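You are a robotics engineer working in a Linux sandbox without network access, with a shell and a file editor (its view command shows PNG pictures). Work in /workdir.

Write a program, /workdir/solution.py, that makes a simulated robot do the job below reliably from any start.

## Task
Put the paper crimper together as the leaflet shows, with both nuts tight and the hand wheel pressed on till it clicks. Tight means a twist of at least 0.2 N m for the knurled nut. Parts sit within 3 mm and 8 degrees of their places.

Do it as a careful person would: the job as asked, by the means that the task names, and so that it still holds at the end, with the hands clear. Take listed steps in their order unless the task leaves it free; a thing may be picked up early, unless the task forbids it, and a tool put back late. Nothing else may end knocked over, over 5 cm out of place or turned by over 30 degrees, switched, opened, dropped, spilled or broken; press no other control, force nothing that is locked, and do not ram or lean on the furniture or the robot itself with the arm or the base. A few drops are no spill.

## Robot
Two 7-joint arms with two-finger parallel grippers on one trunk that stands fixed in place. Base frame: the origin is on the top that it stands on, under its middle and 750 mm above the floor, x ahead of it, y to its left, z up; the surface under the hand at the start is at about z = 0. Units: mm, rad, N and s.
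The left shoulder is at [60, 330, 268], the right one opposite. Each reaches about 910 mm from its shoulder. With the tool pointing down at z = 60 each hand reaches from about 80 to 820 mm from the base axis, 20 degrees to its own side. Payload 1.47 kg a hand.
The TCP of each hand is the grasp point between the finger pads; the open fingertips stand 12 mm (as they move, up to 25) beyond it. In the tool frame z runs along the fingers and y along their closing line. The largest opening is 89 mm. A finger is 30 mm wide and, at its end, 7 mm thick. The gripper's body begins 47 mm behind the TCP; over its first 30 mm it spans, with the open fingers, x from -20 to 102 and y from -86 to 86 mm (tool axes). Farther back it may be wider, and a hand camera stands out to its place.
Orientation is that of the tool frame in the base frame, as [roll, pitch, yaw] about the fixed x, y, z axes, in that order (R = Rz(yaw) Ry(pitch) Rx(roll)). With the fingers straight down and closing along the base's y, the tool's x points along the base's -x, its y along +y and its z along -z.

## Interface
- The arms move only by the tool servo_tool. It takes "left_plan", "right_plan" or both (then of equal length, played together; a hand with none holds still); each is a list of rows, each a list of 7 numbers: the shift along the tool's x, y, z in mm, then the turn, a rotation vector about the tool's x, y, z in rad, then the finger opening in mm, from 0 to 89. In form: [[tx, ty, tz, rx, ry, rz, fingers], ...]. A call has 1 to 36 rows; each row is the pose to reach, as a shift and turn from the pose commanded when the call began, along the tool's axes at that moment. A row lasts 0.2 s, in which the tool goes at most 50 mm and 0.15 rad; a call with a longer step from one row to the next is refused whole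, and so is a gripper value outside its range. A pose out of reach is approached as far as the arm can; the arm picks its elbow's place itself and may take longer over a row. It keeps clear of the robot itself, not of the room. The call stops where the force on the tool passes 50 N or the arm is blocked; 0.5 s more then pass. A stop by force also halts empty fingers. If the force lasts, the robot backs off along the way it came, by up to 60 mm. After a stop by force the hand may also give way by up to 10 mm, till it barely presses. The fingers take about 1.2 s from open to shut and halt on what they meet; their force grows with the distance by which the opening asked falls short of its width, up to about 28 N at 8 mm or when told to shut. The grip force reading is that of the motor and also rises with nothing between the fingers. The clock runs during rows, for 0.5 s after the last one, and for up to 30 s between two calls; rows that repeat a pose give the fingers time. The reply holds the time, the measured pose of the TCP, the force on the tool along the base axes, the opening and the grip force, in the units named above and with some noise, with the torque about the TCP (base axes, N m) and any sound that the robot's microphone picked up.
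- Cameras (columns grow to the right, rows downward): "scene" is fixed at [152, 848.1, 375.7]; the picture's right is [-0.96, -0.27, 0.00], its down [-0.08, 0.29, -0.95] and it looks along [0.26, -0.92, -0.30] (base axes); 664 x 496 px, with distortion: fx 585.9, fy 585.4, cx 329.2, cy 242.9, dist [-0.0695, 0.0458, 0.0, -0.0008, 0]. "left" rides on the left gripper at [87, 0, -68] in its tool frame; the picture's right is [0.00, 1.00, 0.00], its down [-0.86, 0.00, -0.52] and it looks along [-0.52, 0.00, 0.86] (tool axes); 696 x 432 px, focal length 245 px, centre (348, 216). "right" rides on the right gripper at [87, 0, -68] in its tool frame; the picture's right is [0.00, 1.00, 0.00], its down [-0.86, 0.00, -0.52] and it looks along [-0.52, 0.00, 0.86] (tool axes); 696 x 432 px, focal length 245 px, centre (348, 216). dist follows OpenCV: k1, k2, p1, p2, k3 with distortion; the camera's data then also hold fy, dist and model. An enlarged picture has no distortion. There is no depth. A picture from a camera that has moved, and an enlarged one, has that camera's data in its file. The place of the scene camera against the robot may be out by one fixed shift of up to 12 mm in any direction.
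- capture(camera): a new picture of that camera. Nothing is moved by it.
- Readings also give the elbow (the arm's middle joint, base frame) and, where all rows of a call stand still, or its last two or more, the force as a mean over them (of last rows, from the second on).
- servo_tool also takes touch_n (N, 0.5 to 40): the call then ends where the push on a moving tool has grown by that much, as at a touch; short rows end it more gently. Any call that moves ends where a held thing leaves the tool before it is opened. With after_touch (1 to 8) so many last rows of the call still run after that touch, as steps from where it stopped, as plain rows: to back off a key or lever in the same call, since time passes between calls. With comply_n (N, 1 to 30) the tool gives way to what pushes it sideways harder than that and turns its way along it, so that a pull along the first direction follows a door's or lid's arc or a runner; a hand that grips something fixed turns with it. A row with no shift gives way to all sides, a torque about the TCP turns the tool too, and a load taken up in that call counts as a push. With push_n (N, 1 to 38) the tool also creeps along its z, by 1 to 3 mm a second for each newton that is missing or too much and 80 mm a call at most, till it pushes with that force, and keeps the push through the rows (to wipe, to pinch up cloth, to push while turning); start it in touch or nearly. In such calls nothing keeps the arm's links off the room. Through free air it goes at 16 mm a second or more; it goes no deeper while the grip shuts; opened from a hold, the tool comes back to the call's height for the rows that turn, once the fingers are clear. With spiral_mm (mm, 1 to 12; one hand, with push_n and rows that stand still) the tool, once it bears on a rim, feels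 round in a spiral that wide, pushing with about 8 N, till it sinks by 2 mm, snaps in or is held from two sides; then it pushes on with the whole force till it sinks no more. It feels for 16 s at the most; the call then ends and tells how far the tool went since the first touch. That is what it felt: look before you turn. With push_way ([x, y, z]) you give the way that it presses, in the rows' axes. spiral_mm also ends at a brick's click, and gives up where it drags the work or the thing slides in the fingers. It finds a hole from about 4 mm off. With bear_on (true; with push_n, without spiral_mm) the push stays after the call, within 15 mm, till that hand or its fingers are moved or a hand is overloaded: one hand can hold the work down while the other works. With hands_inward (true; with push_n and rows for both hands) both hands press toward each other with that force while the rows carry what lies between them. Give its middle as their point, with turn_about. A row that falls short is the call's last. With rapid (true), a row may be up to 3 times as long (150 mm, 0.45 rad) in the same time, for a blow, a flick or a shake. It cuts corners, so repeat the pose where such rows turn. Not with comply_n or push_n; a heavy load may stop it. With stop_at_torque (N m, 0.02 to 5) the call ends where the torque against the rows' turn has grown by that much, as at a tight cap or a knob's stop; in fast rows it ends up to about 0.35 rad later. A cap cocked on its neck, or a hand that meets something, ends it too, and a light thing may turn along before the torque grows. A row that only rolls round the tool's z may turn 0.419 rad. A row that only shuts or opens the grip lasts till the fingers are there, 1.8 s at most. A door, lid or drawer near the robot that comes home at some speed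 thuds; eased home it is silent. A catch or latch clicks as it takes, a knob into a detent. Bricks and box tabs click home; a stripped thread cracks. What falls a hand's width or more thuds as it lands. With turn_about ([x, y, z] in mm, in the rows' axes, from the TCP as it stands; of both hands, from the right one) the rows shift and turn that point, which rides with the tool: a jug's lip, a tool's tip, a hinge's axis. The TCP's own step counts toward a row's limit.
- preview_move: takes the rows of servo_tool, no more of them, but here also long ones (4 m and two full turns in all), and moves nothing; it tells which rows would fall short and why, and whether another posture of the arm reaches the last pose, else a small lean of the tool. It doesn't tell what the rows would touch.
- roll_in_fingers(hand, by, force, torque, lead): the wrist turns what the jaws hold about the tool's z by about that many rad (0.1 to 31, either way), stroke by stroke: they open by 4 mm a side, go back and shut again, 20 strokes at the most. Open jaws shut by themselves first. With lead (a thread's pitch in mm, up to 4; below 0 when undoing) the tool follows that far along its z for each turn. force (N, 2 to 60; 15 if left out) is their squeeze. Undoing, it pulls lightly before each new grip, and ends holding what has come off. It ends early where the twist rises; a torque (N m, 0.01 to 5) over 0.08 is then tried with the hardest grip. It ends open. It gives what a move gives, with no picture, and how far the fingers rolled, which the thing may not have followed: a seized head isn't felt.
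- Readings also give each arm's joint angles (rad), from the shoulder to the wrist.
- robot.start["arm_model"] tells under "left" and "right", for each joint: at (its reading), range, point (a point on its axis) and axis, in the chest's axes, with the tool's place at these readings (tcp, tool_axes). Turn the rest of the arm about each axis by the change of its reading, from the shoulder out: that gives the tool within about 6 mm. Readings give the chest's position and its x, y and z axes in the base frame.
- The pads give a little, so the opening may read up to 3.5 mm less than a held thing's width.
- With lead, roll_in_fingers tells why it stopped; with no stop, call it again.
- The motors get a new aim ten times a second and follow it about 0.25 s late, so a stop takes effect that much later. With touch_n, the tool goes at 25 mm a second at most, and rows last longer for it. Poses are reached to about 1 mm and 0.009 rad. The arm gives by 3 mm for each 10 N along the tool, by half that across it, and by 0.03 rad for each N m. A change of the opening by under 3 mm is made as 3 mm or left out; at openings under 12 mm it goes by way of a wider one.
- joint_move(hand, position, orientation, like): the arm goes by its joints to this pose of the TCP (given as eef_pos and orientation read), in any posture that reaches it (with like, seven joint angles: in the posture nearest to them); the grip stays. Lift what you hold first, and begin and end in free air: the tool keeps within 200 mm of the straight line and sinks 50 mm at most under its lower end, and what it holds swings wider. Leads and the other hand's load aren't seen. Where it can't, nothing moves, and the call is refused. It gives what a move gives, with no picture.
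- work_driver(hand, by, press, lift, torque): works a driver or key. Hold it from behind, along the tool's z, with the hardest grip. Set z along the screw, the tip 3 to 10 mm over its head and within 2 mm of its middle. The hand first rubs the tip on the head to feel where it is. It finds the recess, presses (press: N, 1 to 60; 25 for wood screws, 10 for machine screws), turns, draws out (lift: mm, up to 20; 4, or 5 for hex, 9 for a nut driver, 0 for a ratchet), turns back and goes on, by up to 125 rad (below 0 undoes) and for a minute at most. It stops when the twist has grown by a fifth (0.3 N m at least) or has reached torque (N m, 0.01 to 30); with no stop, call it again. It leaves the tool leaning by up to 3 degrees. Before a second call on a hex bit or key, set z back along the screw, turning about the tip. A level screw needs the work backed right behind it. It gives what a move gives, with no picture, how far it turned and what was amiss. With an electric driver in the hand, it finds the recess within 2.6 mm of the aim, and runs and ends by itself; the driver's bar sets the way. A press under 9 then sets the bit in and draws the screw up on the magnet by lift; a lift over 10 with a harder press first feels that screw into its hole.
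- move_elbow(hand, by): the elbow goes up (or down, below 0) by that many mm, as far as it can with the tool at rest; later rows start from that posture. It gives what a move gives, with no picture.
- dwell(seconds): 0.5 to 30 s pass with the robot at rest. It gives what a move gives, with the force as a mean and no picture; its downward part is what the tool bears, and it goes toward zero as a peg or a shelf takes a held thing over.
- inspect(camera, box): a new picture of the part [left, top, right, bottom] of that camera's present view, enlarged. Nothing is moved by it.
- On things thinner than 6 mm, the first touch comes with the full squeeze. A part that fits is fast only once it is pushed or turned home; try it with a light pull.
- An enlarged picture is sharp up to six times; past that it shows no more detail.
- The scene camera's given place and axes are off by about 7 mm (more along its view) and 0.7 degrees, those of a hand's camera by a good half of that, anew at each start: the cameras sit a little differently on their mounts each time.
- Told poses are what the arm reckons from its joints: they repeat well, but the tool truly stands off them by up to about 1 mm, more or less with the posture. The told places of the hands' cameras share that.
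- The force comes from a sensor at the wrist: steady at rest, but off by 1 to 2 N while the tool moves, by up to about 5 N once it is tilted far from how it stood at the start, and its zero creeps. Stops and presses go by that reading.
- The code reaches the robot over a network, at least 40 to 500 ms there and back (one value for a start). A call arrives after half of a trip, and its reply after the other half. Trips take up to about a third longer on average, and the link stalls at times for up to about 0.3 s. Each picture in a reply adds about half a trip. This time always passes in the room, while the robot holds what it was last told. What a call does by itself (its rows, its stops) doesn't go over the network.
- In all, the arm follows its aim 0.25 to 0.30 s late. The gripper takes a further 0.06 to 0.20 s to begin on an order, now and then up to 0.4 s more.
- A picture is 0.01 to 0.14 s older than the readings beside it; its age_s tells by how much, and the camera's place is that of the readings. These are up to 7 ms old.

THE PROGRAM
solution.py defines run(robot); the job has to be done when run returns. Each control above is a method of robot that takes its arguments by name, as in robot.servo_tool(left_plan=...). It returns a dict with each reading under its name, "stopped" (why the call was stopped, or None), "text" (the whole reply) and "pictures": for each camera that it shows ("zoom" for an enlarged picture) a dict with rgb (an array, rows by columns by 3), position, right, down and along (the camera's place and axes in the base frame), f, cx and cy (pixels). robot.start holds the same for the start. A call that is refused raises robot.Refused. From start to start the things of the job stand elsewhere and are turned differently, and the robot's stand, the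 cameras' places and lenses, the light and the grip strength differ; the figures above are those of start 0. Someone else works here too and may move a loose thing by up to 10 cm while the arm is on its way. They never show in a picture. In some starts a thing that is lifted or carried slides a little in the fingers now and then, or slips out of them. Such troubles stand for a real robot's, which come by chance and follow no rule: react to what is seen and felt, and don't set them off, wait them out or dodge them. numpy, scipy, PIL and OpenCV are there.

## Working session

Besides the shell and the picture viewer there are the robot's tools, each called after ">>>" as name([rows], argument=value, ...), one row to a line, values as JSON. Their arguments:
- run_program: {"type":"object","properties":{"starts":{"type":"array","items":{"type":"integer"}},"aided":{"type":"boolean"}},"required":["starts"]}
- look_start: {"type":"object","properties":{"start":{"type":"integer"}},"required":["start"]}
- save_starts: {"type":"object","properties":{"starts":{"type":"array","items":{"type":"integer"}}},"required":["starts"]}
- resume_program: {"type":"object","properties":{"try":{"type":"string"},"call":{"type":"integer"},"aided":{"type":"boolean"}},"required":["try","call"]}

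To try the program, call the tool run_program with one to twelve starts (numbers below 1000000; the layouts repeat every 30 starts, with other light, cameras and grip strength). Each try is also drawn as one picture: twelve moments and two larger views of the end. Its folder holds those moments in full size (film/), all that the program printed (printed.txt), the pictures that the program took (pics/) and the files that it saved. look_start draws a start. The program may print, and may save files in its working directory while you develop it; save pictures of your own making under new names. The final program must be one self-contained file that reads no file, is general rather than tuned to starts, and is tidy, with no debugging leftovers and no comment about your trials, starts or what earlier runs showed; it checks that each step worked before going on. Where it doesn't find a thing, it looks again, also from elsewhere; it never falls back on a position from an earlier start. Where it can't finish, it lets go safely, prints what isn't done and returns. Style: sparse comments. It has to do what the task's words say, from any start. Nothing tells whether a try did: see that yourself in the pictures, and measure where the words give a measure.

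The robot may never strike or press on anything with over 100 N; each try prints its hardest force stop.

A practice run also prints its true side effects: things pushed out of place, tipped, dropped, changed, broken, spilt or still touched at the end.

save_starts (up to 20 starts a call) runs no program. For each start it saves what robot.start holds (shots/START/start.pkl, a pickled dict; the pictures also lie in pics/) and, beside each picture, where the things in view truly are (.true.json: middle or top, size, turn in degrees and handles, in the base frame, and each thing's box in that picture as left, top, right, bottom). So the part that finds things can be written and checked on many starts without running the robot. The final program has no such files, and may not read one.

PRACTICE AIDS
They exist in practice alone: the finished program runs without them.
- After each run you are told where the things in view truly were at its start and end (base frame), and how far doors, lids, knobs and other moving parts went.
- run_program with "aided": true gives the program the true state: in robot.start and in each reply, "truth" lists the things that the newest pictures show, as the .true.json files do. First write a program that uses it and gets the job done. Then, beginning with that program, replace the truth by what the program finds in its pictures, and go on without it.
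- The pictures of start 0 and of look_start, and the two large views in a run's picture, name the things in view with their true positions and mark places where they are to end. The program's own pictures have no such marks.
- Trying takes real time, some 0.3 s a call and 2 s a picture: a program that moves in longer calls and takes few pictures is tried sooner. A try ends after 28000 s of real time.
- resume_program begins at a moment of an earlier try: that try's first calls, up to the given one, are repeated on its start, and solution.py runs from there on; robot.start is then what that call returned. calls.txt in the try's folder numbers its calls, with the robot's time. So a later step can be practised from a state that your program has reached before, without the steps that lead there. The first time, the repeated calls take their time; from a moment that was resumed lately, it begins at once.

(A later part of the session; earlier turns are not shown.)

```bash
cd /workdir; wc -l src/*.py dev/*.py; cat src/a_geom.py src/b_vision.py
```

```text
   216 src/a_geom.py
   158 src/b_vision.py
   192 src/c_arm.py
    67 src/d_parts.py
   144 src/e_table.py
   144 src/f_plan.py
   450 src/g_job.py
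    16 dev/dbg.py
    37 dev/e1.py
    29 dev/e1_blocks.py
    21 dev/e1_bridge.py
    25 dev/e1_nut.py
    42 dev/e1_nut2.py
    29 dev/e1_rollers.py
    27 dev/e1_wheel.py
    15 dev/f1.py
    32 dev/f2.py
    28 dev/f3.py
    18 dev/f4.py
    37 dev/f5.py
    34 dev/k0.py
    29 dev/k1.py
    19 dev/ld.py
    42 dev/lib0.py
    11 dev/mont.py
    10 dev/t1.py
    12 dev/t2.py
    12 dev/t3.py
    21 dev/t4.py
     9 dev/t5.py
    20 dev/t6.py
    25 dev/t7.py
   166 dev/v0.py
    76 dev/x0.py
  2213 total
"""Assembles the paper crimper: blocks, rollers, bridge plate, nuts and hand wheel."""
import itertools
from collections import namedtuple
from functools import cache, cached_property

import cv2
import numpy as np
from scipy import ndimage
from scipy.spatial.transform import Rotation

X, Y, Z = np.eye(3)
FULL = 2 * np.pi
DOWN = np.diag([-1.0, 1.0, -1.0])


class Failed(Exception):
    """A step did not work this time."""


# ---------------------------------------------------------------- poses

def rot(v):
    return cv2.Rodrigues(np.asarray(v, float))[0]


def rotvec(R):
    return Rotation.from_matrix(R).as_rotvec()


def unit(v):
    return v / np.maximum(np.linalg.norm(v, axis=-1, keepdims=True), 1e-9)


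def pose(p=(0, 0, 0), R=np.eye(3)):
    T = np.eye(4)
    T[:3, :3], T[:3, 3] = R, p
    return T


def turn(v):
    return pose(R=rot(v))


def inv(T):
    return pose(-T[:3, :3].T @ T[:3, 3], T[:3, :3].T)


def apply(T, points):
    return np.asarray(points, float) @ T[:3, :3].T + T[:3, 3]


def shifted(T, d):
    return pose(T[:3, 3] + d, T[:3, :3])


def nudged(T, d):
    return pose(T[:3, 3] + d[:3], rot(d[3:6]) @ T[:3, :3])


def between(A, B):
    return np.r_[B[:3, 3] - A[:3, 3], rotvec(B[:3, :3] @ A[:3, :3].T)]


def apart(A, B):
    d = between(A, B)
    return np.linalg.norm(d[:3]), np.linalg.norm(d[3:])


def alike(A, B, shift, angle):
    d, a = apart(A, B)
    return d < shift and a < angle


def align(a, b):
    """The least rotation that takes direction a to direction b."""
    axis = np.cross(a, b)
    if np.linalg.norm(axis) < 1e-9:
        axis = np.cross(a, [0.6, 0.8, 0.01])
    return rot(unit(axis) * np.arccos(np.clip(np.dot(a, b), -1, 1)))


def level(T):
    """The pose set upright on the table."""
    return pose(T[:3, 3] * [1, 1, 0], align(T[:3, 2], Z) @ T[:3, :3])


def ring(n):
    a = np.arange(n) * 2 * np.pi / n
    return np.c_[np.cos(a), np.sin(a), np.zeros(n)]


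def ry(a):
    c, s, o = np.cos(a), np.sin(a), np.zeros_like(a)
    return np.stack([c, o, s, o, o + 1, o, -s, o, c], -1).reshape(-1, 3, 3)


def rz(a):
    c, s, o = np.cos(a), np.sin(a), np.zeros_like(a)
    return np.stack([c, -s, o, s, c, o, o, o, o + 1], -1).reshape(-1, 3, 3)


# ---------------------------------------------------------------- shapes

class Shape:
    """Boxes (middle, size, rounding), cylinders along z (x, y, z0, z1, radius, rounding, height of 12 lobes)
    and hole rims (x, y, z, radius; below 0 on an underside)."""

    def __init__(self, boxes=(), cylinders=(), holes=(), step=2.5):
        self.boxes = np.array(boxes, float).reshape(-1, 7)
        self.cylinders = np.array([[*c, 0][:7] for c in cylinders], float).reshape(-1, 7)
        rows = []

        def add(p, tangent, face_a, face_b, radius):
            rows.append(np.c_[np.hstack(np.broadcast_arrays(p, tangent, face_a, face_b)), np.full(len(p), radius)])

        def along(length):
            n = max(2, int(length / step))
            return ((np.arange(n)[:, None] + 0.5) / n * 2 - 1) * (1 - min(0.3, 2 / length))

        for box in self.boxes:
            half = np.diag(box[3:6] / 2 - box[6])
            for i, u, v in itertools.product(range(3), (-1, 1), (-1, 1)):
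                t, a, b = half[i], u * half[i - 1], v * half[i - 2]
                add(box[:3] + a + b + along(box[3 + i]) * t, unit(t), unit(a), unit(b), box[6])
        for x, y, z0, z1, radius, r, lobe in self.cylinders:
            n = ring(max(16, int(7 * radius / step)))
            rim = n * (radius - r + lobe * np.cos(12 * np.arctan2(n[:, 1:2], n[:, :1])))
            for z, u in ((z0 + r, -1), (z1 - r, 1)):
                add([x, y, z] + rim, unit(np.roll(rim, -1, 0) - np.roll(rim, 1, 0)), n, u * Z, r)
                if not lobe:
                    add([x, y, (z0 + z1) / 2] + along(z1 - z0) * Z * ((z1 - z0) / 2 - r), u * Z, 0 * Z, 0 * Z, radius)
        for x, y, z, radius in holes:
            n = ring(max(24, int(10 * abs(radius) / step)))
            add([x, y, z] + n * abs(radius), np.cross(Z, n), np.sign(radius) * Z, np.sign(radius) * Z, 0)
        self.p, self.t, self.a, self.b, self.r = np.split(np.vstack(rows), [3, 6, 9, 12], axis=1)
        self.solids = [b[:3] + b[3:6] / 2 * list(itertools.product((-1, 1), repeat=3)) for b in self.boxes]
        self.solids += [np.vstack([[x, y, z] + ring(16) * radius for z in (z0, z1)])
                        for x, y, z0, z1, radius, *_ in self.cylinders]
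        self.corners = np.vstack(self.solids)
        self.middle = np.average([s.mean(0) for s in self.solids], 0, [np.ptp(s, axis=0).prod() for s in self.solids])
        self.radius = np.linalg.norm(self.corners - self.middle, axis=1).max()

    def edges(self, eye):
        """Edge points as seen from eye: their places, which face it, which are mere creases."""
        view = unit(eye - self.p)
        a, b = (self.a * view).sum(1), (self.b * view).sum(1)
        out, mid = unit(np.cross(self.t, view)), self.a + self.b
        out *= np.where((out * mid).sum(1) < 0, -1, 1)[:, None]
        crease = np.minimum(a, b) > 0.08
        out[crease] = unit(mid[crease])
        return self.p + self.r * out, (np.maximum(a, b) > 0.08) | ~mid.any(1), crease & (self.r[:, 0] > 0)

    def hides(self, points, eye, grow=-0.35):
        d = eye - points
        d[np.abs(d) < 1e-6] = 1e-6
        hidden = np.zeros(len(points), bool)
        if len(self.boxes):
            mid = (self.boxes[:, :3] - points[:, None]) / d[:, None]
            half = (self.boxes[:, 3:6] / 2 + grow - 0.3 * self.boxes[:, 6:]) / np.abs(d[:, None])
            near, far = (mid - half).max(2), (mid + half).min(2)
            hidden |= ((near < far) & (far > 0) & (near < 1)).any(1)
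        if len(self.cylinders):
            c = self.cylinders
            g = grow - 0.3 * c[:, 5]
            e = points[:, None, :2] - c[:, :2]
            a, b = (d[:, :2] ** 2).sum(1)[:, None], (e * d[:, None, :2]).sum(2)
            root = np.sqrt(np.maximum(b * b - a * ((e * e).sum(2) - (c[:, 4] - c[:, 6] + g) ** 2), 0))
            z0, z1 = (c[:, 2] - g - points[:, 2:]) / d[:, 2:], (c[:, 3] + g - points[:, 2:]) / d[:, 2:]
            near, far = np.maximum((-b - root) / a, np.minimum(z0, z1)), np.minimum((root - b) / a, np.maximum(z0, z1))
            hidden |= ((near < far) & (far > 0) & (near < 1)).any(1)
        return hidden


SLOT_X, POST_Y = 50.0, 17.2
BASE_TOP, POST_TOP, STUD_TOP = 12.5, 111.3, 139.0
ENDS = (-1, 1)

FRAME = Shape([[0, 0, BASE_TOP / 2, 150, 110, BASE_TOP, 1.5]]
              + [[u * SLOT_X, v * POST_Y, POST_TOP / 2 + 1, 11.8, 17.7, POST_TOP - 2, 1] for u in ENDS for v in ENDS],
              [[u * SLOT_X, u * POST_Y, POST_TOP - 2, STUD_TOP, 4, 1.5] for u in ENDS], step=4)
BLOCK = Shape([[u * 8.2, 0, 0, 3.25, 26, 26, 0.8] for u in ENDS] + [[0, 0, 0, 13.2, 15.6, 26, 0.8]], step=1.5)
NUT = Shape(cylinders=[[0, 0, -3, 9.5, 13.1, 1], [0, 0, -9.5, -2.5, 8, 0.5]],
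            holes=[[0, 0, 9.5, 4.35], [0, 0, -9.5, -4.35]], step=1.5)
BRIDGE = Shape([[0, 0, 4.5, 128, 52, 9, 0.01], [0, 0, 15, 32, 14.2, 26, 2]],
               holes=[[u * SLOT_X, u * POST_Y, 9, 4.75] for u in ENDS], step=3)
TOP_ROLLER = Shape(cylinders=[[0, 0, -39, 39, 15, 1.5], [0, 0, -59.5, -37, 7.7, 0.5], [0, 0, 37, 59.5, 7.7, 0.5]], step=2)
DRIVE_ROLLER = Shape(cylinders=[[0, 0, -39, 39, 15, 1.5], [0, 0, -59.5, -37, 7.7, 0.5], [0, 0, 37, 65.4, 7.7, 0.5],
                                [0, 0, 63, 82, 5, 0.8]], step=2)
WHEEL = Shape(cylinders=[[0, 0, -7.6, 6.4, 23, 0, 0.65], [0, 0, 5, 9.5, 20, 0, 0.55], [0, 0, -15.5, -5, 12, 0]],
              holes=[[0, 0, -15.5, -5.1]], step=1.2)


def fingertip(opening):
    return np.sqrt(55 ** 2 - (opening / 2 - 9) ** 2) - 29.9


def gripper_boxes(opening):
    """The hand in its tool frame, the two pads first."""
    w, tip = opening / 2, fingertip(opening)
    link = 0.36 * opening + 56
    boxes = [[0, u * (w + 3.3), tip - 20.5, 31, 6.6, 41] for u in ENDS]
    for u in ENDS:
        boxes += [[0, u * (w + 9.5), tip - 25, 16, 6, 32], [0, u * (w + 12), tip - 57, 28, 20, 36],
                  [0, u * (w + 20 + link) / 2, tip - 72, 12, link - w - 20, 42]]
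    boxes += [[6, 0, -75, 54, 106, 54], [0, 0, -132, 76, 106, 62], [0, 0, -215, 86, 90, 104],
              [-43, 0, -102, 26, 32, 44], [91, 0, -84, 38, 30, 37], [55, 0, -109, 40, 12, 40]]
    return np.c_[boxes, np.zeros(len(boxes))]


def skin(boxes, step):
    """Points on the faces of boxes."""
    points = [np.zeros((0, 3))]
    for box in boxes:
        grid = np.array(list(itertools.product(*(np.linspace(-1, 1, int(size / step + 1.9)) for size in box[3:6]))))
        points.append(box[:3] + grid[np.abs(grid).max(1) == 1] * box[3:6] / 2)
    return np.vstack(points)


# ---------------------------------------------------------------- fitting shapes to pictures

OPPONENT = np.array([[0.33, 0.34, 0.33], [0.9, -0.9, 0], [0.35, 0.35, -0.7]])
COARSE = (8, 8, 5, 5, 3, 3, 2, 1.2, 0.8)
NEAR = (4, 3, 2, 2, 1.2, 0.8)
FINE = (1.5, 1, 0.7, 0.5)
UNSEEN, TABLE, BOARD, TEAL, BRASS, BLACK, STEEL, PINK, MAGENTA, OTHER = range(10)
CELL, CORNER, GRID = 2.0, np.array([-60.0, -680.0]), (360, 680)


class View:
    """One picture of a hand's camera."""

    def __init__(self, picture, arm):
        u, _, v = np.linalg.svd(np.c_[picture["right"], picture["down"], picture["along"]])
        self.arm, self.told = arm, pose(picture["position"], u @ v)
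        self.tool = self.told @ inv(CAMERA)
        self.fingers = Shape(gripper_boxes(arm.opening)[:9], step=50)
        self.f, self.centre = picture["f"], np.array([picture["cx"], picture["cy"]]) - 0.5
        self.rgb = picture["rgb"]
        self.size = np.array(self.rgb.shape[1::-1])

    @property
    def T(self):
        return self.told @ self.arm.mount

    @property
    def eye(self):
        return self.T[:3, 3]

    @cached_property
    def tones(self):
        return cv2.GaussianBlur(cv2.transform(self.rgb.astype(np.float32), OPPONENT), (0, 0), 0.8)

    def hues(self):
        r, g, b = cv2.split(np.log(cv2.GaussianBlur(self.rgb.astype(np.float32), (0, 0), 0.8) + 6))
        return np.dstack([r - g, g - b, g])

    @cached_property
    def colours(self):
        """A colour class for each pixel, judged against the table's own tint."""
        red, yellow, light = (self.hues() - self.arm.tint).transpose(2, 0, 1)
        wooden = (yellow > -0.045) & (yellow < 0.27) & (np.abs(red - 0.5 * yellow) < 0.06) & (light > -1)
        grey = (np.abs(red) < 0.16) & (np.abs(yellow + 0.1) < 0.2)
        rules = {BOARD: wooden & (yellow > 0.065), TABLE: wooden, TEAL: (red < -0.22) & (yellow < 0.1),
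                 BRASS: (yellow > 0.4) & (red > -0.15), BLACK: grey & (light < -0.8),
                 STEEL: grey & (yellow < -0.045) & (red < 0.03), MAGENTA: (red > 0.3) & (yellow < -0.36),
                 PINK: (red > 0.26) & (yellow < -0.15)}
        classes = np.select(list(rules.values()), list(rules), OTHER).astype(np.uint8)
        classes[self.silhouette(self.fingers, self.tool, 2.5) > 0] = UNSEEN
        v, u = np.ogrid[:self.size[1], :self.size[0]]
        u, v = (u - self.centre[0]) / self.f, (v - self.centre[1]) / self.f
        classes[(v > 0.58) | (self.T[2, 0] * u + self.T[2, 1] * v + self.T[2, 2] > -0.2)] = UNSEEN
        return classes

    def silhouette(self, shape, T, grow=0.0):
        mask = np.zeros(self.rgb.shape[:2], np.uint8)
        for solid in shape.solids:
            uv, q = self.project(apply(T, solid + grow * np.sign(solid - solid.mean(0))))
            if q[:, 2].min() > 5:
                cv2.fillConvexPoly(mask, cv2.convexHull(np.round(uv * 4).astype(np.int32)), 1, shift=2)
        return mask

    def from_above(self, z):
        """The colour classes laid onto the table's grid, as if everything were at height z."""
        K = np.array([[self.f, 0, self.centre[0]], [0, self.f, self.centre[1]], [0, 0, 1]])
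        H = K @ self.T[:3, :3].T @ np.c_[CELL * Y, CELL * X, np.r_[CORNER, z] - self.eye]
        return cv2.warpPerspective(self.colours, H, GRID[::-1], flags=cv2.INTER_NEAREST | cv2.WARP_INVERSE_MAP)

    def project(self, points):
        q = (points - self.eye) @ self.T[:3, :3]
        return self.centre + self.f * q[..., :2] / np.maximum(q[..., 2:], 1), q

    def on_plane(self, pixel, z):
        ray = self.T[:3, :3] @ np.r_[(np.asarray(pixel) - self.centre) / self.f, 1]
        return self.eye + ray * (z - self.eye[2]) / ray[2]

    def match(self, shape, T, reach, others=()):
        """For each visible edge point of the shape, the offset in mm to the best edge of the picture within reach."""
        eye = apply(inv(T), self.eye)
        points, facing, crease = shape.edges(eye)
        i = np.flatnonzero(facing)
        i = i[~shape.hides(points[i], eye)]
        world = apply(T, points[i])
        uv, q = self.project(world)
        seen = (q[:, 2] > 20) & (uv > 3).all(1) & (uv < self.size - 4).all(1)
        for other, place in [(self.fingers, self.tool), *others]:
            back = inv(place)
            seen &= ~other.hides(apply(back, world), apply(back, self.eye), 0.6)
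        if seen.sum() < 8:
            return None
        i, world, uv, q = i[seen], world[seen], uv[seen], q[seen]
        t = unit(self.project(world + 0.1 * shape.t[i] @ T[:3, :3].T)[0] - uv)
        n = np.c_[-t[:, 1], t[:, 0]]
        span = int(np.clip(reach * self.f / q[:, 2].mean(), 3, 60))
        k = np.arange(-span - 2, span + 3)
        grid = uv[:, None, None] + k[:, None, None] * n[:, None, None] + np.c_[[-2, 0, 2]] * t[:, None, None]
        profile = cv2.remap(self.tones, grid.astype(np.float32).reshape(len(i), -1, 2), None, cv2.INTER_LINEAR,
                            borderMode=cv2.BORDER_REPLICATE).reshape(len(i), len(k), 3, 3).sum(2) / 3
        g = np.linalg.norm(profile[:, 2:] - profile[:, :-2], axis=2) / 2
        peak = g[:, 1:-1] * ((g[:, 1:-1] >= g[:, :-2]) & (g[:, 1:-1] > g[:, 2:])) * 60 / (profile[:, 2:-2, 0] + 30)
        j = (peak / (peak + 4) * np.exp(-0.5 * (k[2:-2] / (0.7 * span)) ** 2)).argmax(1)
        row = np.arange(len(j))
        a, b, c = g[row, j], g[row, j + 1], g[row, j + 2]
        offset = j - span + np.clip(0.5 * (a - c) / np.minimum(a - 2 * b + c, -1e-6), -0.5, 0.5)
        strength = peak[row, j] ** 2 / (peak[row, j] ** 2 + 4)
        way = np.c_[n, -(n * q[:, :2]).sum(1) / q[:, 2]] @ self.T[:3, :3].T
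        return world, way, offset * q[:, 2] / self.f, strength, np.where(crease[i], 0.25, 1.0)


def robust_step(J, r, w, reach, stiffness, pull):
    x = np.zeros(J.shape[1])
    for scale in (1, 0.5, 0.3):
        u = w / (1 + ((r - J @ x) / (scale * reach)) ** 2) ** 2
        x = np.linalg.solve((J.T * u) @ J + stiffness, (J.T * u) @ r + pull)
    return x


def fit(shape, T, views, reaches=NEAR, others=(), prior=None, slack=0.35):
    """Fits the pose of a shape to the edges in the views. Gives it with the share of edges that agree.
    prior: a pose, the axes to judge in, and the expected error along and about each of them."""
    for reach in reaches:
        found = [m for m in (view.match(shape, T, reach, others) for view in views) if m]
        if not found:
            return T, 0.0
        world, way, r, strength, weight = map(np.concatenate, zip(*found))
        J = np.c_[way, np.cross(world - T[:3, 3], way)]
        stiffness, pull = np.diag([0.01] * 3 + [0.03 * shape.radius ** 2] * 3), np.zeros(6)
        if prior:
            axes = np.kron(np.eye(2), prior[1])
            hold = axes @ np.diag(0.3 / np.square(prior[2])) @ axes.T
            stiffness, pull = stiffness + hold, hold @ between(T, prior[0])
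        x = robust_step(J, r, strength * weight, reach, stiffness, pull)
        T = nudged(T, x)
    return T, float((strength * weight * np.exp(-0.5 * ((r - J @ x) / slack) ** 2)).sum() / weight.sum())


def calibrate(arm, views, T):
    """Finds the camera's true place on its mount from views of the frame, and gives the frame's pose."""
    for reach in (10, 8, 6, 5, 4, 3, 2, 2, 1.2, 0.8):
        rows = []
        for view in views:
            found = view.match(FRAME, T, reach)
            if found:
                world, way, r, strength, weight = found
                R = view.told[:3, :3]
                rows.append(np.c_[way, np.cross(world - T[:3, 3], way), -way @ R,
                                  -np.cross(world - view.eye, way) @ R, r, strength * weight])
        if not rows:
            raise Failed("the frame is out of sight")
        rows = np.vstack(rows)
        hold = 0.3 / np.r_[np.inf, np.inf, 0.5, 0.003, 0.003, np.inf, 4, 4, 4, 0.01, 0.01, 0.01] ** 2
        error = np.r_[between(T, level(T)), -between(np.eye(4), arm.mount)]
        x = robust_step(rows[:, :12], rows[:, 12], rows[:, 13], reach, np.diag(hold + 1e-3), hold * error)
        T, arm.mount = nudged(T, x[:6]), nudged(arm.mount, x[6:])
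    return T
```

```bash
cd /workdir; cat src/c_arm.py src/d_parts.py
```

```text
# ---------------------------------------------------------------- the arms

CAMERA = pose([86.6, 0, -67.5], np.c_[Y, [-0.856, 0, -0.517], [-0.517, 0, 0.856]])
UPPER_ARM, FOREARM = np.array([52.5, 0, 293]), np.array([-77.5, 0, 342.5])
HAND = skin(gripper_boxes(45), 18)
TRAVEL_HEIGHT = 195
MOST_STRAIN = 1.45

Posture = namedtuple("Posture", "strain joints elbow wrist")


class Arm:
    def __init__(self, robot, side):
        self.robot, self.side = robot, side
        model = robot.start["arm_model"][side]
        self.limits = np.array(model["range"])
        self.shoulder = np.array(robot.start["chest position"]) + model["point"][0]
        self.outward = np.array([1, np.sign(self.shoulder[1]), 1])
        self.mirror = np.where(np.arange(7) % 2, 1, np.sign(model["axis"][0][2]))
        self.mount, self.tint, self.heard = np.eye(4), None, ""
        self.read(robot.start)
        self.aim, self.asked = self.T, 89.0
        self.kind, self.width, self.held = None, 0.0, None
        self.parked = False

    def read(self, reply):
        def get(name):
            return np.array(reply[f"{self.side}_{name}"], float)
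        self.T = pose(get("eef_pos"), Rotation.from_euler("xyz", get("orientation")).as_matrix())
        self.joints, self.opening = get("joint angles"), float(get("opening"))
        self.force, self.torque = get("ft_force"), get("torque")
        self.heard += reply.get("heard") or ""
        return reply

    def postures(self, T):
        """Joint angles, elbow and wrist for each of a range of angles of the last joint."""
        q7 = np.linspace(-2.9, 2.9, 59)
        R6 = T[:3, :3] @ rz(np.pi - q7)
        wrist = T[:3, 3] - 150 * T[:3, 2] + R6 @ [76, 0, -97]
        d = wrist - self.shoulder
        a, b = np.linalg.norm(UPPER_ARM), np.linalg.norm(FOREARM)
        with np.errstate(invalid="ignore"):
            q4 = (np.arccos(((d * d).sum(1) - a * a - b * b) / (2 * a * b))
                  + np.arctan2(UPPER_ARM[0], UPPER_ARM[2]) - np.arctan2(FOREARM[0], FOREARM[2]))
            v = ry(-q4) @ UPPER_ARM + FOREARM
            d6 = np.einsum("nij,ni->nj", R6, d)
            q6 = np.arctan2(-d6[:, 0], d6[:, 2]) - np.arccos(v[:, 2] / np.hypot(d6[:, 0], d6[:, 2]))
        R5 = R6 @ ry(-q6)
        d5 = np.einsum("nij,ni->nj", R5, d) * np.sign(v[:, :1])
        q5 = -np.arctan2(d5[:, 1], d5[:, 0])
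        R3 = R5 @ rz(-q5) @ ry(-q4)
        w = np.where(R3[:, 2, 0] < 0, 1, -1)
        q = np.c_[np.arctan2(w * R3[:, 1, 2], w * R3[:, 0, 2]), w * np.arccos(np.clip(R3[:, 2, 2], -1, 1)),
                  np.arctan2(w * R3[:, 2, 1], -w * R3[:, 2, 0]), q4, q5, q6, q7]
        return q * self.mirror, self.shoulder + R3 @ UPPER_ARM, wrist

    def crowded(self, T):
        """Whether the hand comes too near to the arms' columns or the mast between them."""
        x, y, z = apply(T, HAND).T
        column = np.hypot(x - self.shoulder[0], np.abs(y) - abs(self.shoulder[1])) < 90 + 12 * (z < 45)
        return (column | (np.hypot(x, y) < 70)).any()

    def posture(self, T):
        """The easiest posture for a pose. Its strain is infinite where there is none."""
        q, elbow, wrist = self.postures(T)
        room = np.minimum(q - self.limits[:, 0], self.limits[:, 1] - q).min(1)
        strain = (4 * np.maximum(0.3 - room, 0) + np.maximum(540 - elbow[:, 2], 0) / 150
                  + 0.3 * np.abs(q[:, 4]) + 2 * np.maximum(0.5 - q[:, 5], 0))
        strain[~((room > 0.03) & (q[:, 5] > 0.15) & (elbow[:, 2] > 300) & (wrist[:, 2] > 130))] = np.inf
        i = strain.argmin()
        return Posture(np.inf if self.crowded(T) else strain[i], q[i], elbow[i], wrist[i])

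    def rows(self, targets, steps):
        rows, last, back = [], self.aim, inv(self.aim)
        for target, step in zip(targets, steps):
            d = between(last, target)
            n = max(1, int(np.ceil(max(np.linalg.norm(d[:3]) / step, np.linalg.norm(d[3:]) / 0.13))))
            for k in range(1, n + 1):
                T = back @ nudged(last, d * k / n)
                rows.append([*map(float, T[:3, 3]), *map(float, rotvec(T[:3, :3])), self.asked])
            last = target
        return rows

    def play(self, rows, **options):
        return self.read(self.robot.servo_tool(**{self.side + "_plan": rows}, **options))

    def note_aim(self, aim):
        """Rows count from the commanded pose, which the arm meets only to half a step."""
        give = 0.6 + 0.3 * np.linalg.norm(self.force), 0.005 + 0.03 * np.linalg.norm(self.torque)
        bound = np.repeat(give, 3)
        self.aim = nudged(self.T, np.clip(between(self.T, aim), -bound, bound))

    def check_load(self):
        if self.kind and self.opening < self.width - 5:
            name, self.kind = self.kind.name, None
            raise Failed(f"the {name} left the fingers")

    def move(self, *targets, step=30, **options):
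        """Goes in straight lines through the poses, step mm a row. Tells whether nothing stopped it."""
        steps = np.broadcast_to(step, len(targets)).astype(float)
        while len(rows := self.rows(targets, steps)) > 35 and steps.min() < 45:
            steps = np.minimum(steps * 1.1, 45)
        start, stopped = self.aim, self.play(rows + rows[-1:], **options)["stopped"]
        if not stopped:
            self.note_aim(targets[-1])
        elif "row's line" in stopped:
            d = between(start, targets[-1])
            self.note_aim(nudged(start, d * (between(start, self.T)[:3] @ d[:3]) / max(d[:3] @ d[:3], 1e-6)))
        else:
            self.aim = self.T
        self.check_load()
        return not stopped

    def reach(self, T, step=30):
        self.move(T, step=step)
        if not alike(self.T, T, 3, 0.04):
            raise Failed(f"the {self.side} hand fell short")

    def grip(self, opening):
        self.asked = float(np.clip(opening, 0, 89))
        self.kind = self.kind if opening == 0 else None
        self.play([[0.0] * 6 + [self.asked]] * 3)

    def spin(self, angle, lead=0.0, **options):
        """Rolls the tool about its own axis, advancing by lead in a turn."""
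        n = int(abs(angle) / 0.41) + 1
        rows = [[0.0, 0.0, float(lead * a / FULL), 0.0, 0.0, float(a), self.asked] for a in np.linspace(0, angle, n + 1)[1:]]
        aim, stopped = self.aim, self.play(rows, **options)["stopped"]
        self.note_aim(self.T if stopped else aim @ pose(Z * lead * angle / FULL, rot(Z * angle)))
        return not stopped

    def raised(self, T):
        """The pose, lifted until the hand and its load pass over everything."""
        points = np.vstack([HAND, apply(self.held, self.kind.shape.corners)]) if self.kind else HAND
        return shifted(T, Z * max(0, TRAVEL_HEIGHT - apply(T, points)[:, 2].min()))

    def rise(self):
        up = self.raised(self.aim)
        if up[2, 3] > self.aim[2, 3] + 5:
            self.move(up, step=40)

    def travel(self, T):
        """Goes up, and over to above the pose."""
        self.rise()
        self.parked, over, posture = False, self.raised(T), self.posture(T)
        like = posture.joints if posture.strain < np.inf else self.joints
        angles = Rotation.from_matrix(over[:3, :3]).as_euler("xyz")
        try:
            self.read(self.robot.joint_move(hand=self.side, position=over[:3, 3].tolist(),
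                                            orientation=angles.tolist(), like=like.tolist()))
        except self.robot.Refused:
            raise Failed(f"the {self.side} arm has no way to its goal") from None
        self.note_aim(over)
        self.check_load()
        if not alike(self.T, over, 5, 0.06):
            raise Failed(f"the {self.side} arm stopped on its way")

    def face(self, eyes, target):
        """Brings the camera to one of the eyes, looking at the target. Tells whether it got there."""
        options = []
        for eye, roll in itertools.product(eyes, np.arange(16) * FULL / 16):
            T = self.raised(pose(eye, align(Z, unit(target - eye)) @ rot(Z * roll)) @ inv(CAMERA))
            posture = self.posture(T)
            if T[2, 2] < -0.6 and posture.strain < 2:
                options.append((posture.strain + 2.5 * T[2, 2] + 0.05 * np.abs(posture.joints - self.joints).max(), T))
        for _, T in sorted(options, key=lambda option: option[0])[:12:3]:
            try:
                self.travel(T)
                return True
            except Failed:
                continue
        return False

    def park(self):
        if not self.parked:
            self.parked = self.face([self.outward * [250, y, 420] for y in (560, 520)], self.outward * [280, 430, 0])

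    def capture(self):
        return View(self.robot.capture(camera=self.side)["pictures"][self.side], self)

    def look(self, points, border=8.0):
        """An enlarged picture that holds the points."""
        q = apply(inv(self.T @ CAMERA @ self.mount), np.reshape(points, (-1, 3)))
        depth = np.maximum(q[:, 2:], 30)
        uv, size = 245 * q[:, :2] / depth + [348, 216], np.array([696, 432])
        scale = np.clip(((np.ptp(uv, axis=0) + 490 * border / depth.mean()) / size).max(), 1 / 6, 1)
        half = size * scale / 2
        mid = np.clip((uv.min(0) + uv.max(0)) / 2, half, size - half)
        box = np.r_[mid - half, mid + half].round().astype(int).tolist()
        return View(self.robot.inspect(camera=self.side, box=box)["pictures"]["zoom"], self)


# ---------------------------------------------------------------- the parts

class Kind:
    """A kind of part.
    footprint: its length and width from above.
    rests: the ways it can lie, handiest first, each as its upward direction and the turn after which it looks the same.
    pinches: the closing direction, the width and the points that the pads can bear on.
    spins: the turns that leave it the same.
    drop: how far it may slide down to its seat once let go."""

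    def __init__(self, name, shape, colour, footprint, rests, pinches, spins, drop=1.0):
        self.name, self.shape, self.colour, self.footprint = name, shape, colour, footprint
        self.rests, self.pinches, self.drop = rests, pinches, drop
        self.spins, self.smooth = [turn(v) for v in spins], len(spins) > 12

    def standing(self, R, ground):
        middle = R @ self.shape.middle
        return pose(ground - [middle[0], middle[1], (self.shape.corners @ R[2]).min()], R)

    def tidied(self, T):
        """A smooth round part's turn about its axis is free: choose the one with its y axis level."""
        across = np.cross(Z, T[:3, 2])
        if not self.smooth or np.linalg.norm(across) < 1e-3:
            return T
        return pose(T[:3, 3], np.c_[np.cross(unit(across), T[:3, 2]), unit(across), T[:3, 2]])


def tipped(degrees):
    return rot(Y * np.radians(degrees)) @ Z


def around(n):
    return [Z * FULL * k / n for k in range(n)]


def patch(middle, a, b):
    u, v = np.meshgrid(np.linspace(-1, 1, 9), np.linspace(-1, 1, 9))
    return middle + np.outer(u, a) + np.outer(v, b)


def diameters(n, width, points, first=0.0):
    return [(R @ Y, width, points @ R.T) for R in rz(first + np.arange(n) * np.pi / n)]


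def block(name, colour, drop):
    def flanges(way):
        return np.vstack([patch(u * 8.2 * X, 0.8 * X, 12 * way) for u in ENDS])
    pinches = [(X, 19.6, patch(0, 12 * Y, 12 * Z)), (Y, 26, flanges(Z)), (Z, 26, flanges(Y))]
    return Kind(name, BLOCK, colour, (22, 22), [(Z, np.pi), (Y, np.pi), (X, np.pi)], pinches,
                [0 * X, np.pi * X, np.pi * Y, np.pi * Z], drop)


ROLLER_PINCHES = diameters(18, 29, patch(0, 4 * X, 14 * Z))
BASE = Kind("frame", FRAME, TEAL, (150, 110), [(Z, np.pi)], [], around(2))
BEARING_BLOCK = block("bearing block", BRASS, 50)
PRESSURE_BLOCK = block("pressure block", BLACK, 5)
DRIVE = Kind("drive roller", DRIVE_ROLLER, STEEL, (120, 24), [(X, FULL)], ROLLER_PINCHES, around(36))
IDLER = Kind("top roller", TOP_ROLLER, PINK, (78, 28), [(X, np.pi)], ROLLER_PINCHES, around(36))
PLATE = Kind("bridge plate", BRIDGE, TEAL, (128, 52), [(Z, np.pi), (Y, FULL), (-Z, np.pi)],
             [(Y, 14.2, patch(19 * Z, 14 * X, 7 * Z)), (X, 32, patch(19 * Z, 5 * Y, 7 * Z))], around(2))
KNURLED_NUT = Kind("nut", NUT, STEEL, (22, 22), [(Z, 0.1), (X, FULL), (-Z, 0.1), (tipped(53), FULL)],
                   diameters(12, 26.4, patch(3.25 * Z, 2 * X, 5.25 * Z)), around(24))
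HAND_WHEEL = Kind("hand wheel", WHEEL, MAGENTA, (40, 40), [(Z, FULL / 12), (X, FULL), (-Z, FULL / 12), (tipped(36), FULL)],
                  diameters(6, 45, patch(-0.6 * Z, 7 * X, 6.5 * Z), FULL / 24), around(12))
KINDS = [BEARING_BLOCK, PRESSURE_BLOCK, DRIVE, IDLER, PLATE, KNURLED_NUT, HAND_WHEEL]
```

```bash
cd /workdir; cat src/e_table.py src/f_plan.py
```

```text
# ---------------------------------------------------------------- the table

LEVELS = np.r_[np.arange(3, 60, 3), np.arange(60, 200, 8), 200, 230, 260]
BOARD_TOP = 9.0
PLACES = np.dstack(np.indices(GRID)) * CELL + CORNER
ROBOT_SIDE = (PLACES[..., 0] < 80) | (np.hypot(PLACES[..., 0] - 60, np.abs(PLACES[..., 1]) - 330) < 90)


def cells(points):
    i = np.rint((np.asarray(points)[..., :2] - CORNER) / CELL).astype(int)
    return i[..., 0].clip(0, GRID[0] - 1), i[..., 1].clip(0, GRID[1] - 1)


def disc(radius):
    n = 2 * int(round(radius / CELL)) + 1
    return cv2.getStructuringElement(cv2.MORPH_ELLIPSE, (n, n))


def relief(shape, T):
    """The height of a shape over the table's grid."""
    heights = np.zeros(GRID, np.float32)
    for solid in shape.solids:
        points = apply(T, solid)
        mask = np.zeros(GRID, np.uint8)
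        hull = cv2.convexHull(np.rint((points[:, 1::-1] - CORNER[::-1]) / CELL * 8).astype(np.int32))
        heights = np.maximum(heights, cv2.fillConvexPoly(mask, hull, 1, shift=3) * np.float32(points[:, 2].max()))
    return heights


def votes(views, colour, z):
    """For each cell, the share of the views that show this colour there."""
    maps = np.array([view.from_above(z) for view in views])
    return ((maps == colour).sum(0) / ((maps != UNSEEN).sum(0) + 0.5)).astype(np.float32)


class Table:
    """What stands on the table: all the space that no picture has looked through to bare wood."""

    def __init__(self, views):
        self.bare = np.zeros((len(LEVELS), *GRID), np.uint8)
        for view in views:
            self.carve(view)
        self.ground = np.zeros(GRID, np.float32)
        wood, board = votes(views, TABLE, BOARD_TOP), votes(views, BOARD, BOARD_TOP)
        mask = cv2.morphologyEx(((board > wood) & (PLACES[..., 0] > 60)).astype(np.uint8), cv2.MORPH_OPEN, disc(8))
        for outline in cv2.findContours(cv2.morphologyEx(mask, cv2.MORPH_CLOSE, disc(10)), cv2.RETR_EXTERNAL,
                                        cv2.CHAIN_APPROX_NONE)[0]:
            if cv2.contourArea(outline) * CELL ** 2 > 15000:
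                cv2.fillConvexPoly(self.ground, np.rint(cv2.boxPoints(cv2.minAreaRect(outline))).astype(np.int32), BOARD_TOP)

    def carve(self, view):
        for bare, z in zip(self.bare, LEVELS):
            if z < view.eye[2] - 30:
                classes = view.from_above(z)
                bare += ((classes == TABLE) | (classes == BOARD)) & (bare < 2)

    def heights(self):
        """The top of what stands on each cell. Space that floats higher up is only out of sight."""
        heights, rising = self.ground.copy(), np.zeros(GRID, bool)
        for bare, z, top in zip(self.bare, LEVELS, np.r_[LEVELS[1:], 300]):
            rising = (bare < 2) & (z > self.ground) & (rising | (z < 45))
            heights[rising] = top
        return np.where(ROBOT_SIDE, self.ground, heights)

    def take(self, shape, T):
        self.bare[:, cv2.dilate(relief(shape, T), disc(4)) > 0] = 2

    def put(self, shape, T):
        self.bare[LEVELS[:, None, None] < relief(shape, T)] = 0


def spots(kind, views, skip=0):
    """Where things of the kind's colour and size lie, likeliest first, each with its turn."""
    shares = votes(views, kind.colour, 12 if kind is BASE else 22) * (skip == 0)
    half = np.array(kind.footprint) / 2
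    n = int((np.hypot(*half) + 20) / CELL)
    x, y = np.mgrid[-n:n + 1, -n:n + 1] * CELL
    yaws, scores = np.arange(0, np.pi, np.pi / 30 if half[0] > half[1] else np.pi), []
    for yaw in yaws:
        beyond = np.maximum(np.abs(x * np.cos(yaw) + y * np.sin(yaw)) - half[0],
                            np.abs(y * np.cos(yaw) - x * np.sin(yaw)) - half[1])
        inside, rim = beyond < 0, (beyond > 2) & (beyond < 16)
        scores.append(cv2.filter2D(shares, -1, (inside / inside.sum() - rim / rim.sum()).astype(np.float32)))
    score = np.max(scores, 0) * (np.abs(PLACES - [320, 0]) < [235, 570]).all(2) * ~ROBOT_SIDE
    peaks = np.argwhere((score == cv2.dilate(score, np.ones((17, 17)))) & (score > 0.17))
    return [(PLACES[i, j], yaws[np.argmax([s[i, j] for s in scores])])
            for i, j in sorted(peaks, key=lambda p: -score[p[0], p[1]])]


def overlap(kind, T, views, others):
    """How well the shape's outline covers the part's colour: the share of it that is not wood, less what spills over."""
    inside, beside = [], []
    for view in views:
        free = view.colours != UNSEEN
        for other, place in others:
            free &= view.silhouette(other, place, 0.5) == 0
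        mask, wide = (view.silhouette(kind.shape, T, grow) > 0 for grow in (0, 3))
        inside.append(view.colours[mask & free])
        beside.append(view.colours[wide & ~mask & free])
    inside, beside = np.concatenate(inside), np.concatenate(beside)
    if len(inside) < 50:
        return 0.0
    return (inside == kind.colour).mean() - (beside == kind.colour).sum() / len(inside)


def centred(kind, views, point):
    """The point where the lines of sight to a small part's colour meet."""
    for _ in range(3):
        A, b = np.eye(3) * 0.05, point * 0.05
        for view in views:
            uv, q = view.project(point)
            pixels = np.argwhere(view.colours == kind.colour)[:, ::-1]
            pixels = pixels[np.linalg.norm(pixels - uv, axis=1) < (kind.shape.radius + 2) * view.f / q[2]]
            if len(pixels) > 100:
                ray = unit(view.on_plane(pixels.mean(0), 0) - view.eye)
                across = np.eye(3) - np.outer(ray, ray)
                A, b = A + across, b + across @ view.eye
        point = np.linalg.solve(A, b)
    return point


def locate(kind, views, place, yaw, ground, others=()):
    """Tries every way that a part can lie at a place. Gives the best pose and how well it fits."""
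    if kind.footprint[0] > kind.footprint[1]:
        turns, shifts = np.pi, [rot(Z * yaw) @ X * d for d in (-8, 0, 8)]
    else:
        turns, shifts = np.pi / 8, [0]
        place = centred(kind, views, np.r_[place, ground[cells(place)] + 12])[:2]
    foot = np.r_[place, ground[cells(place + 6 * ring(8)[:, :2])].mean()]
    starts = [kind.standing(rot(Z * (yaw + a)) @ align(up, Z), foot + shift) for up, span in kind.rests
              for a in np.arange(0, span - 0.01, turns) for shift in shifts]
    rough = sorted((fit(kind.shape, T, views, COARSE[1:6], others, slack=0.8) for T in starts), key=lambda t: -t[1])
    close = [fit(kind.shape, T, views, NEAR[2:] + FINE[2:], others) for T, _ in rough[:6]]
    T, score = max(close, key=lambda t: t[1] + 0.5 * overlap(kind, t[0], views, others))
    T = kind.tidied(T)
    up = max((spin[:3, :3] @ up for up, _ in kind.rests for spin in kind.spins), key=lambda up: T[2, :3] @ up)
    if T[2, :3] @ up > 0.988:
        flat = pose(T[:3, 3], align(T[:3, :3] @ up, Z) @ T[:3, :3])
        flat, again = fit(kind.shape, flat, views, FINE, others, (flat, np.eye(3), [5, 5, 5, 1e-4, 1e-4, 1]))
        if again > score - 0.04:
            T, score = kind.tidied(flat), again
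    return T, score * (overlap(kind, T, views, others) > 0.2)


# ---------------------------------------------------------------- choosing grasps

Grasp = namedtuple("Grasp", "R origins costs width")
Goal = namedtuple("Goal", "T cost drop seat")
Plan = namedtuple("Plan", "cost arm tool width gap goal")

GAPS = np.array([13.0, 7.0])
BODY = skin(gripper_boxes(20)[8:], 11)
LEAST_UPRIGHT = 0.47


@cache
def finger_points(width, gap):
    return np.vstack([skin(gripper_boxes(width + gap)[:8], 5), skin(gripper_boxes(width)[:2], 5)])


def grasps(kind, T):
    """Each turn of the tool that can take the part, with the places for it, in the part's axes."""
    up, faces = T[2, :3], skin(kind.shape.boxes, 4)
    for across, width, points in kind.pinches:
        if abs(across @ up) > 0.55:
            continue
        tip, middle = fingertip(width), points.mean(0)
        shoulders = faces[np.abs(faces @ across) > width / 2 + 1] - middle
        offsets = np.array([[x, 0, tip - depth] for x in (-9, -4.5, 0, 4.5, 9) for depth in range(-7, 15, 2)])
        for side, lean in itertools.product(ENDS, np.radians(np.arange(-60, 61, 7.5))):
            along = rot(across * lean) @ unit(across * (across @ up) - up)
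            R = np.c_[np.cross(side * across, along), side * across, along]
            x, _, z = np.moveaxis((points - middle) @ R + offsets[:, None], 2, 0)
            covered = (np.abs(x) < 14) & (z < tip - 1.5)
            count = covered.sum(1) + 1e-9
            spread = sum((v * v * covered).sum(1) / count - ((v * covered).sum(1) / count) ** 2 for v in (x, z))
            x, y, z = np.moveaxis(shoulders @ R + offsets[:, None], 2, 0)
            struck = ((np.abs(x) < 17.5) & (np.abs(y) < width / 2 + 20) & (z < tip + 2)).any(1)
            rear = ((kind.shape.corners - middle) @ along).min() + offsets[:, 2]
            good = (count > 0.25 * len(points)) & (spread > 2.3 ** 2) & ~struck & (rear > -42)
            costs = 1.2 * (1 - count / len(points)) + 0.012 * np.abs(offsets[:, 0]) + 0.01 * np.abs(tip - 9 - offsets[:, 2])
            if good.any() and along @ up < -LEAST_UPRIGHT:
                yield Grasp(R, middle - offsets[good] @ R.T, costs[good], width)


class Room:
    """Judges poses of the hand against the heights of what stands on the table."""

    def __init__(self, heights, spurned=()):
        self.heights, self.spurned, self.known = heights, spurned, {}
        self.wider = {r: cv2.dilate(heights, disc(r)) for r in (4, 8, 16, 50)}

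    def dips(self, R, origins, points, *maps):
        """For each map and origin, how far the points reach below the heights."""
        points = points @ R.T
        rough = points + origins.mean(0)
        points = points[self.wider[50][cells(rough)] > rough[:, 2] - 30] + origins[:, None]
        where = cells(points)
        return [(heights[where] - points[..., 2]).max(1, initial=-30) for heights in maps]

    def strain(self, arm, T):
        posture = arm.posture(T)
        if posture.strain > MOST_STRAIN:
            return np.inf
        links = np.vstack([np.linspace(T[:3, 3] - 247 * T[:3, 2], posture.wrist, 3), np.linspace(posture.wrist, posture.elbow, 8)])
        high = arm.posture(arm.raised(T)).strain
        if (self.wider[50][cells(links)] > links[:, 2] - 55).any() or high > MOST_STRAIN + 0.5:
            return np.inf
        return max(posture.strain, high - 0.3) + 4 * sum(alike(T, P, 20, 0.35) for P in self.spurned)

    def costs(self, arm, grasp, T, gap, drop=0.0):
        """What it costs to have the part at T with each place of the grasp, and how far above T it must stay."""
        R, origins = T[:3, :3] @ grasp.R, apply(T, grasp.origins)
        key = (arm.side, (R.round(3) + 0).tobytes(), (origins.round(1) + 0).tobytes(), gap, drop)
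            self.known[key] = np.full(len(origins), np.inf), np.zeros(len(origins))
            strain = self.strain(arm, pose(origins[grasp.costs.argmin()], R))
            if strain < np.inf:
                tips, tips_wide = self.dips(R, origins, finger_points(grasp.width, gap), self.heights, self.wider[4])
                body, body_wide = self.dips(R, origins, BODY, self.wider[8], self.wider[16])
                lift = np.maximum(np.maximum(tips + 1.5, body + 4), 0)
                tight = np.clip(tips_wide + 4 - lift, 0, 6) * 0.12 + np.clip(body_wide + 10 - lift, 0, 10) * 0.04
                near = np.array([arm.crowded(pose(p, R)) for p in origins]) if origins[0, 0] < 260 else False
                cost = strain + tight + 0.5 * np.arccos(np.clip(-R[2, 2], -1, 1)) + abs(R[2, 1]) + 0.02 * lift
                self.known[key] = np.where((lift > drop) | near, np.inf, cost), lift

    def search(self, arms, kind, T, goals):
        """The cheapest way to take the part at T to one of the goals, or None."""
        turns = np.array([goal.T[2, :3] for goal in goals])
        prices = np.array([goal.cost for goal in goals])
        leads = []
        for grasp, arm in itertools.product(grasps(kind, T), arms):
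            _, level, upright = (turns @ grasp.R).T
            fitting = np.flatnonzero((upright < -LEAST_UPRIGHT) & (np.abs(level) < 0.55))
            if len(fitting):
                picks = np.array([self.costs(arm, grasp, T, gap)[0] + 0.04 * (GAPS[0] - gap) for gap in GAPS]) + grasp.costs
                bounds = picks.min() + prices + 0.5 * np.arccos(np.clip(-upright, -1, 1)) + np.abs(level)
                leads += [(bounds[i], arm, grasp, picks, goals[i]) for i in fitting if bounds[i] < np.inf]
        best = None
        for bound, arm, grasp, picks, goal in sorted(leads, key=lambda lead: lead[0])[:5000]:
            if best and bound > best.cost:
                break
            total = picks + self.costs(arm, grasp, goal.T, GAPS[1], goal.drop)[0] + goal.cost
            g, i = np.unravel_index(total.argmin(), total.shape)
            if total[g, i] < (best.cost if best else np.inf):
                best = Plan(total[g, i], arm, pose(grasp.origins[i], grasp.R), grasp.width, GAPS[g], goal)
        return best

    def best_goal(self, arm, goals):
        """The easiest goal for the part as the arm holds it, and how far above it the part must be let go."""
        tool = inv(arm.held)
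        grasp, options = Grasp(tool[:3, :3], tool[None, :3, 3], np.zeros(1), arm.width), []
        for goal in goals:
            if (goal.T @ tool)[2, 2] < 0.07 - LEAST_UPRIGHT:
                cost, lift = self.costs(arm, grasp, goal.T, GAPS[1], goal.drop + 3)
                options.append((cost[0] + goal.cost + 0.3 * apart(arm.T, goal.T @ tool)[1], goal, lift[0]))
        cost, goal, lift = min(options, key=lambda option: option[0], default=(np.inf, None, 0))
        if cost == np.inf:
            raise Failed(f"the {arm.kind.name} can't be placed as it is held")
        return goal, lift

    def clearings(self, ground, near):
        """Up to three free, flat places within easy reach."""
        flat = (self.heights <= ground) & (cv2.morphologyEx(ground, cv2.MORPH_GRADIENT, disc(2)) == 0)
        space = ndimage.distance_transform_edt(flat) * CELL
        free = ndimage.distance_transform_edt(self.heights <= ground) * CELL
        cost = (np.maximum(90 - free, 0) + 0.1 * np.linalg.norm(PLACES - near, axis=2)
                + 0.3 * np.abs(PLACES[..., 0] - 320) + 0.3 * np.maximum(np.abs(PLACES[..., 1]) - 300, 0))
        cost[(space < 30) | (PLACES[..., 0] < 220) | (PLACES[..., 0] > 450)] = np.inf
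        places = []
        while len(places) < 3 and cost.min() < np.inf:
            i = np.unravel_index(cost.argmin(), GRID)
            places.append((np.r_[PLACES[i], ground[i]], cost[i] / 60))
            cost[np.linalg.norm(PLACES - PLACES[i], axis=2) < 70] = np.inf
        return places


def resting_goals(kind, places):
    """The ways to set a part down, the handier the cheaper."""
    turns = {}
    for rank, (up, _) in enumerate(kind.rests[:3]):
        for R, spin in itertools.product(rz(np.arange(24) * FULL / 24), kind.spins):
            R = R @ align(up, Z) @ spin[:3, :3]
            turns[(R.round(2) + 0).tobytes()] = rank, R
    return [Goal(kind.standing(R, place), 1.5 * rank + cost, 0.0, None) for rank, R in turns.values() for place, cost in places]
```

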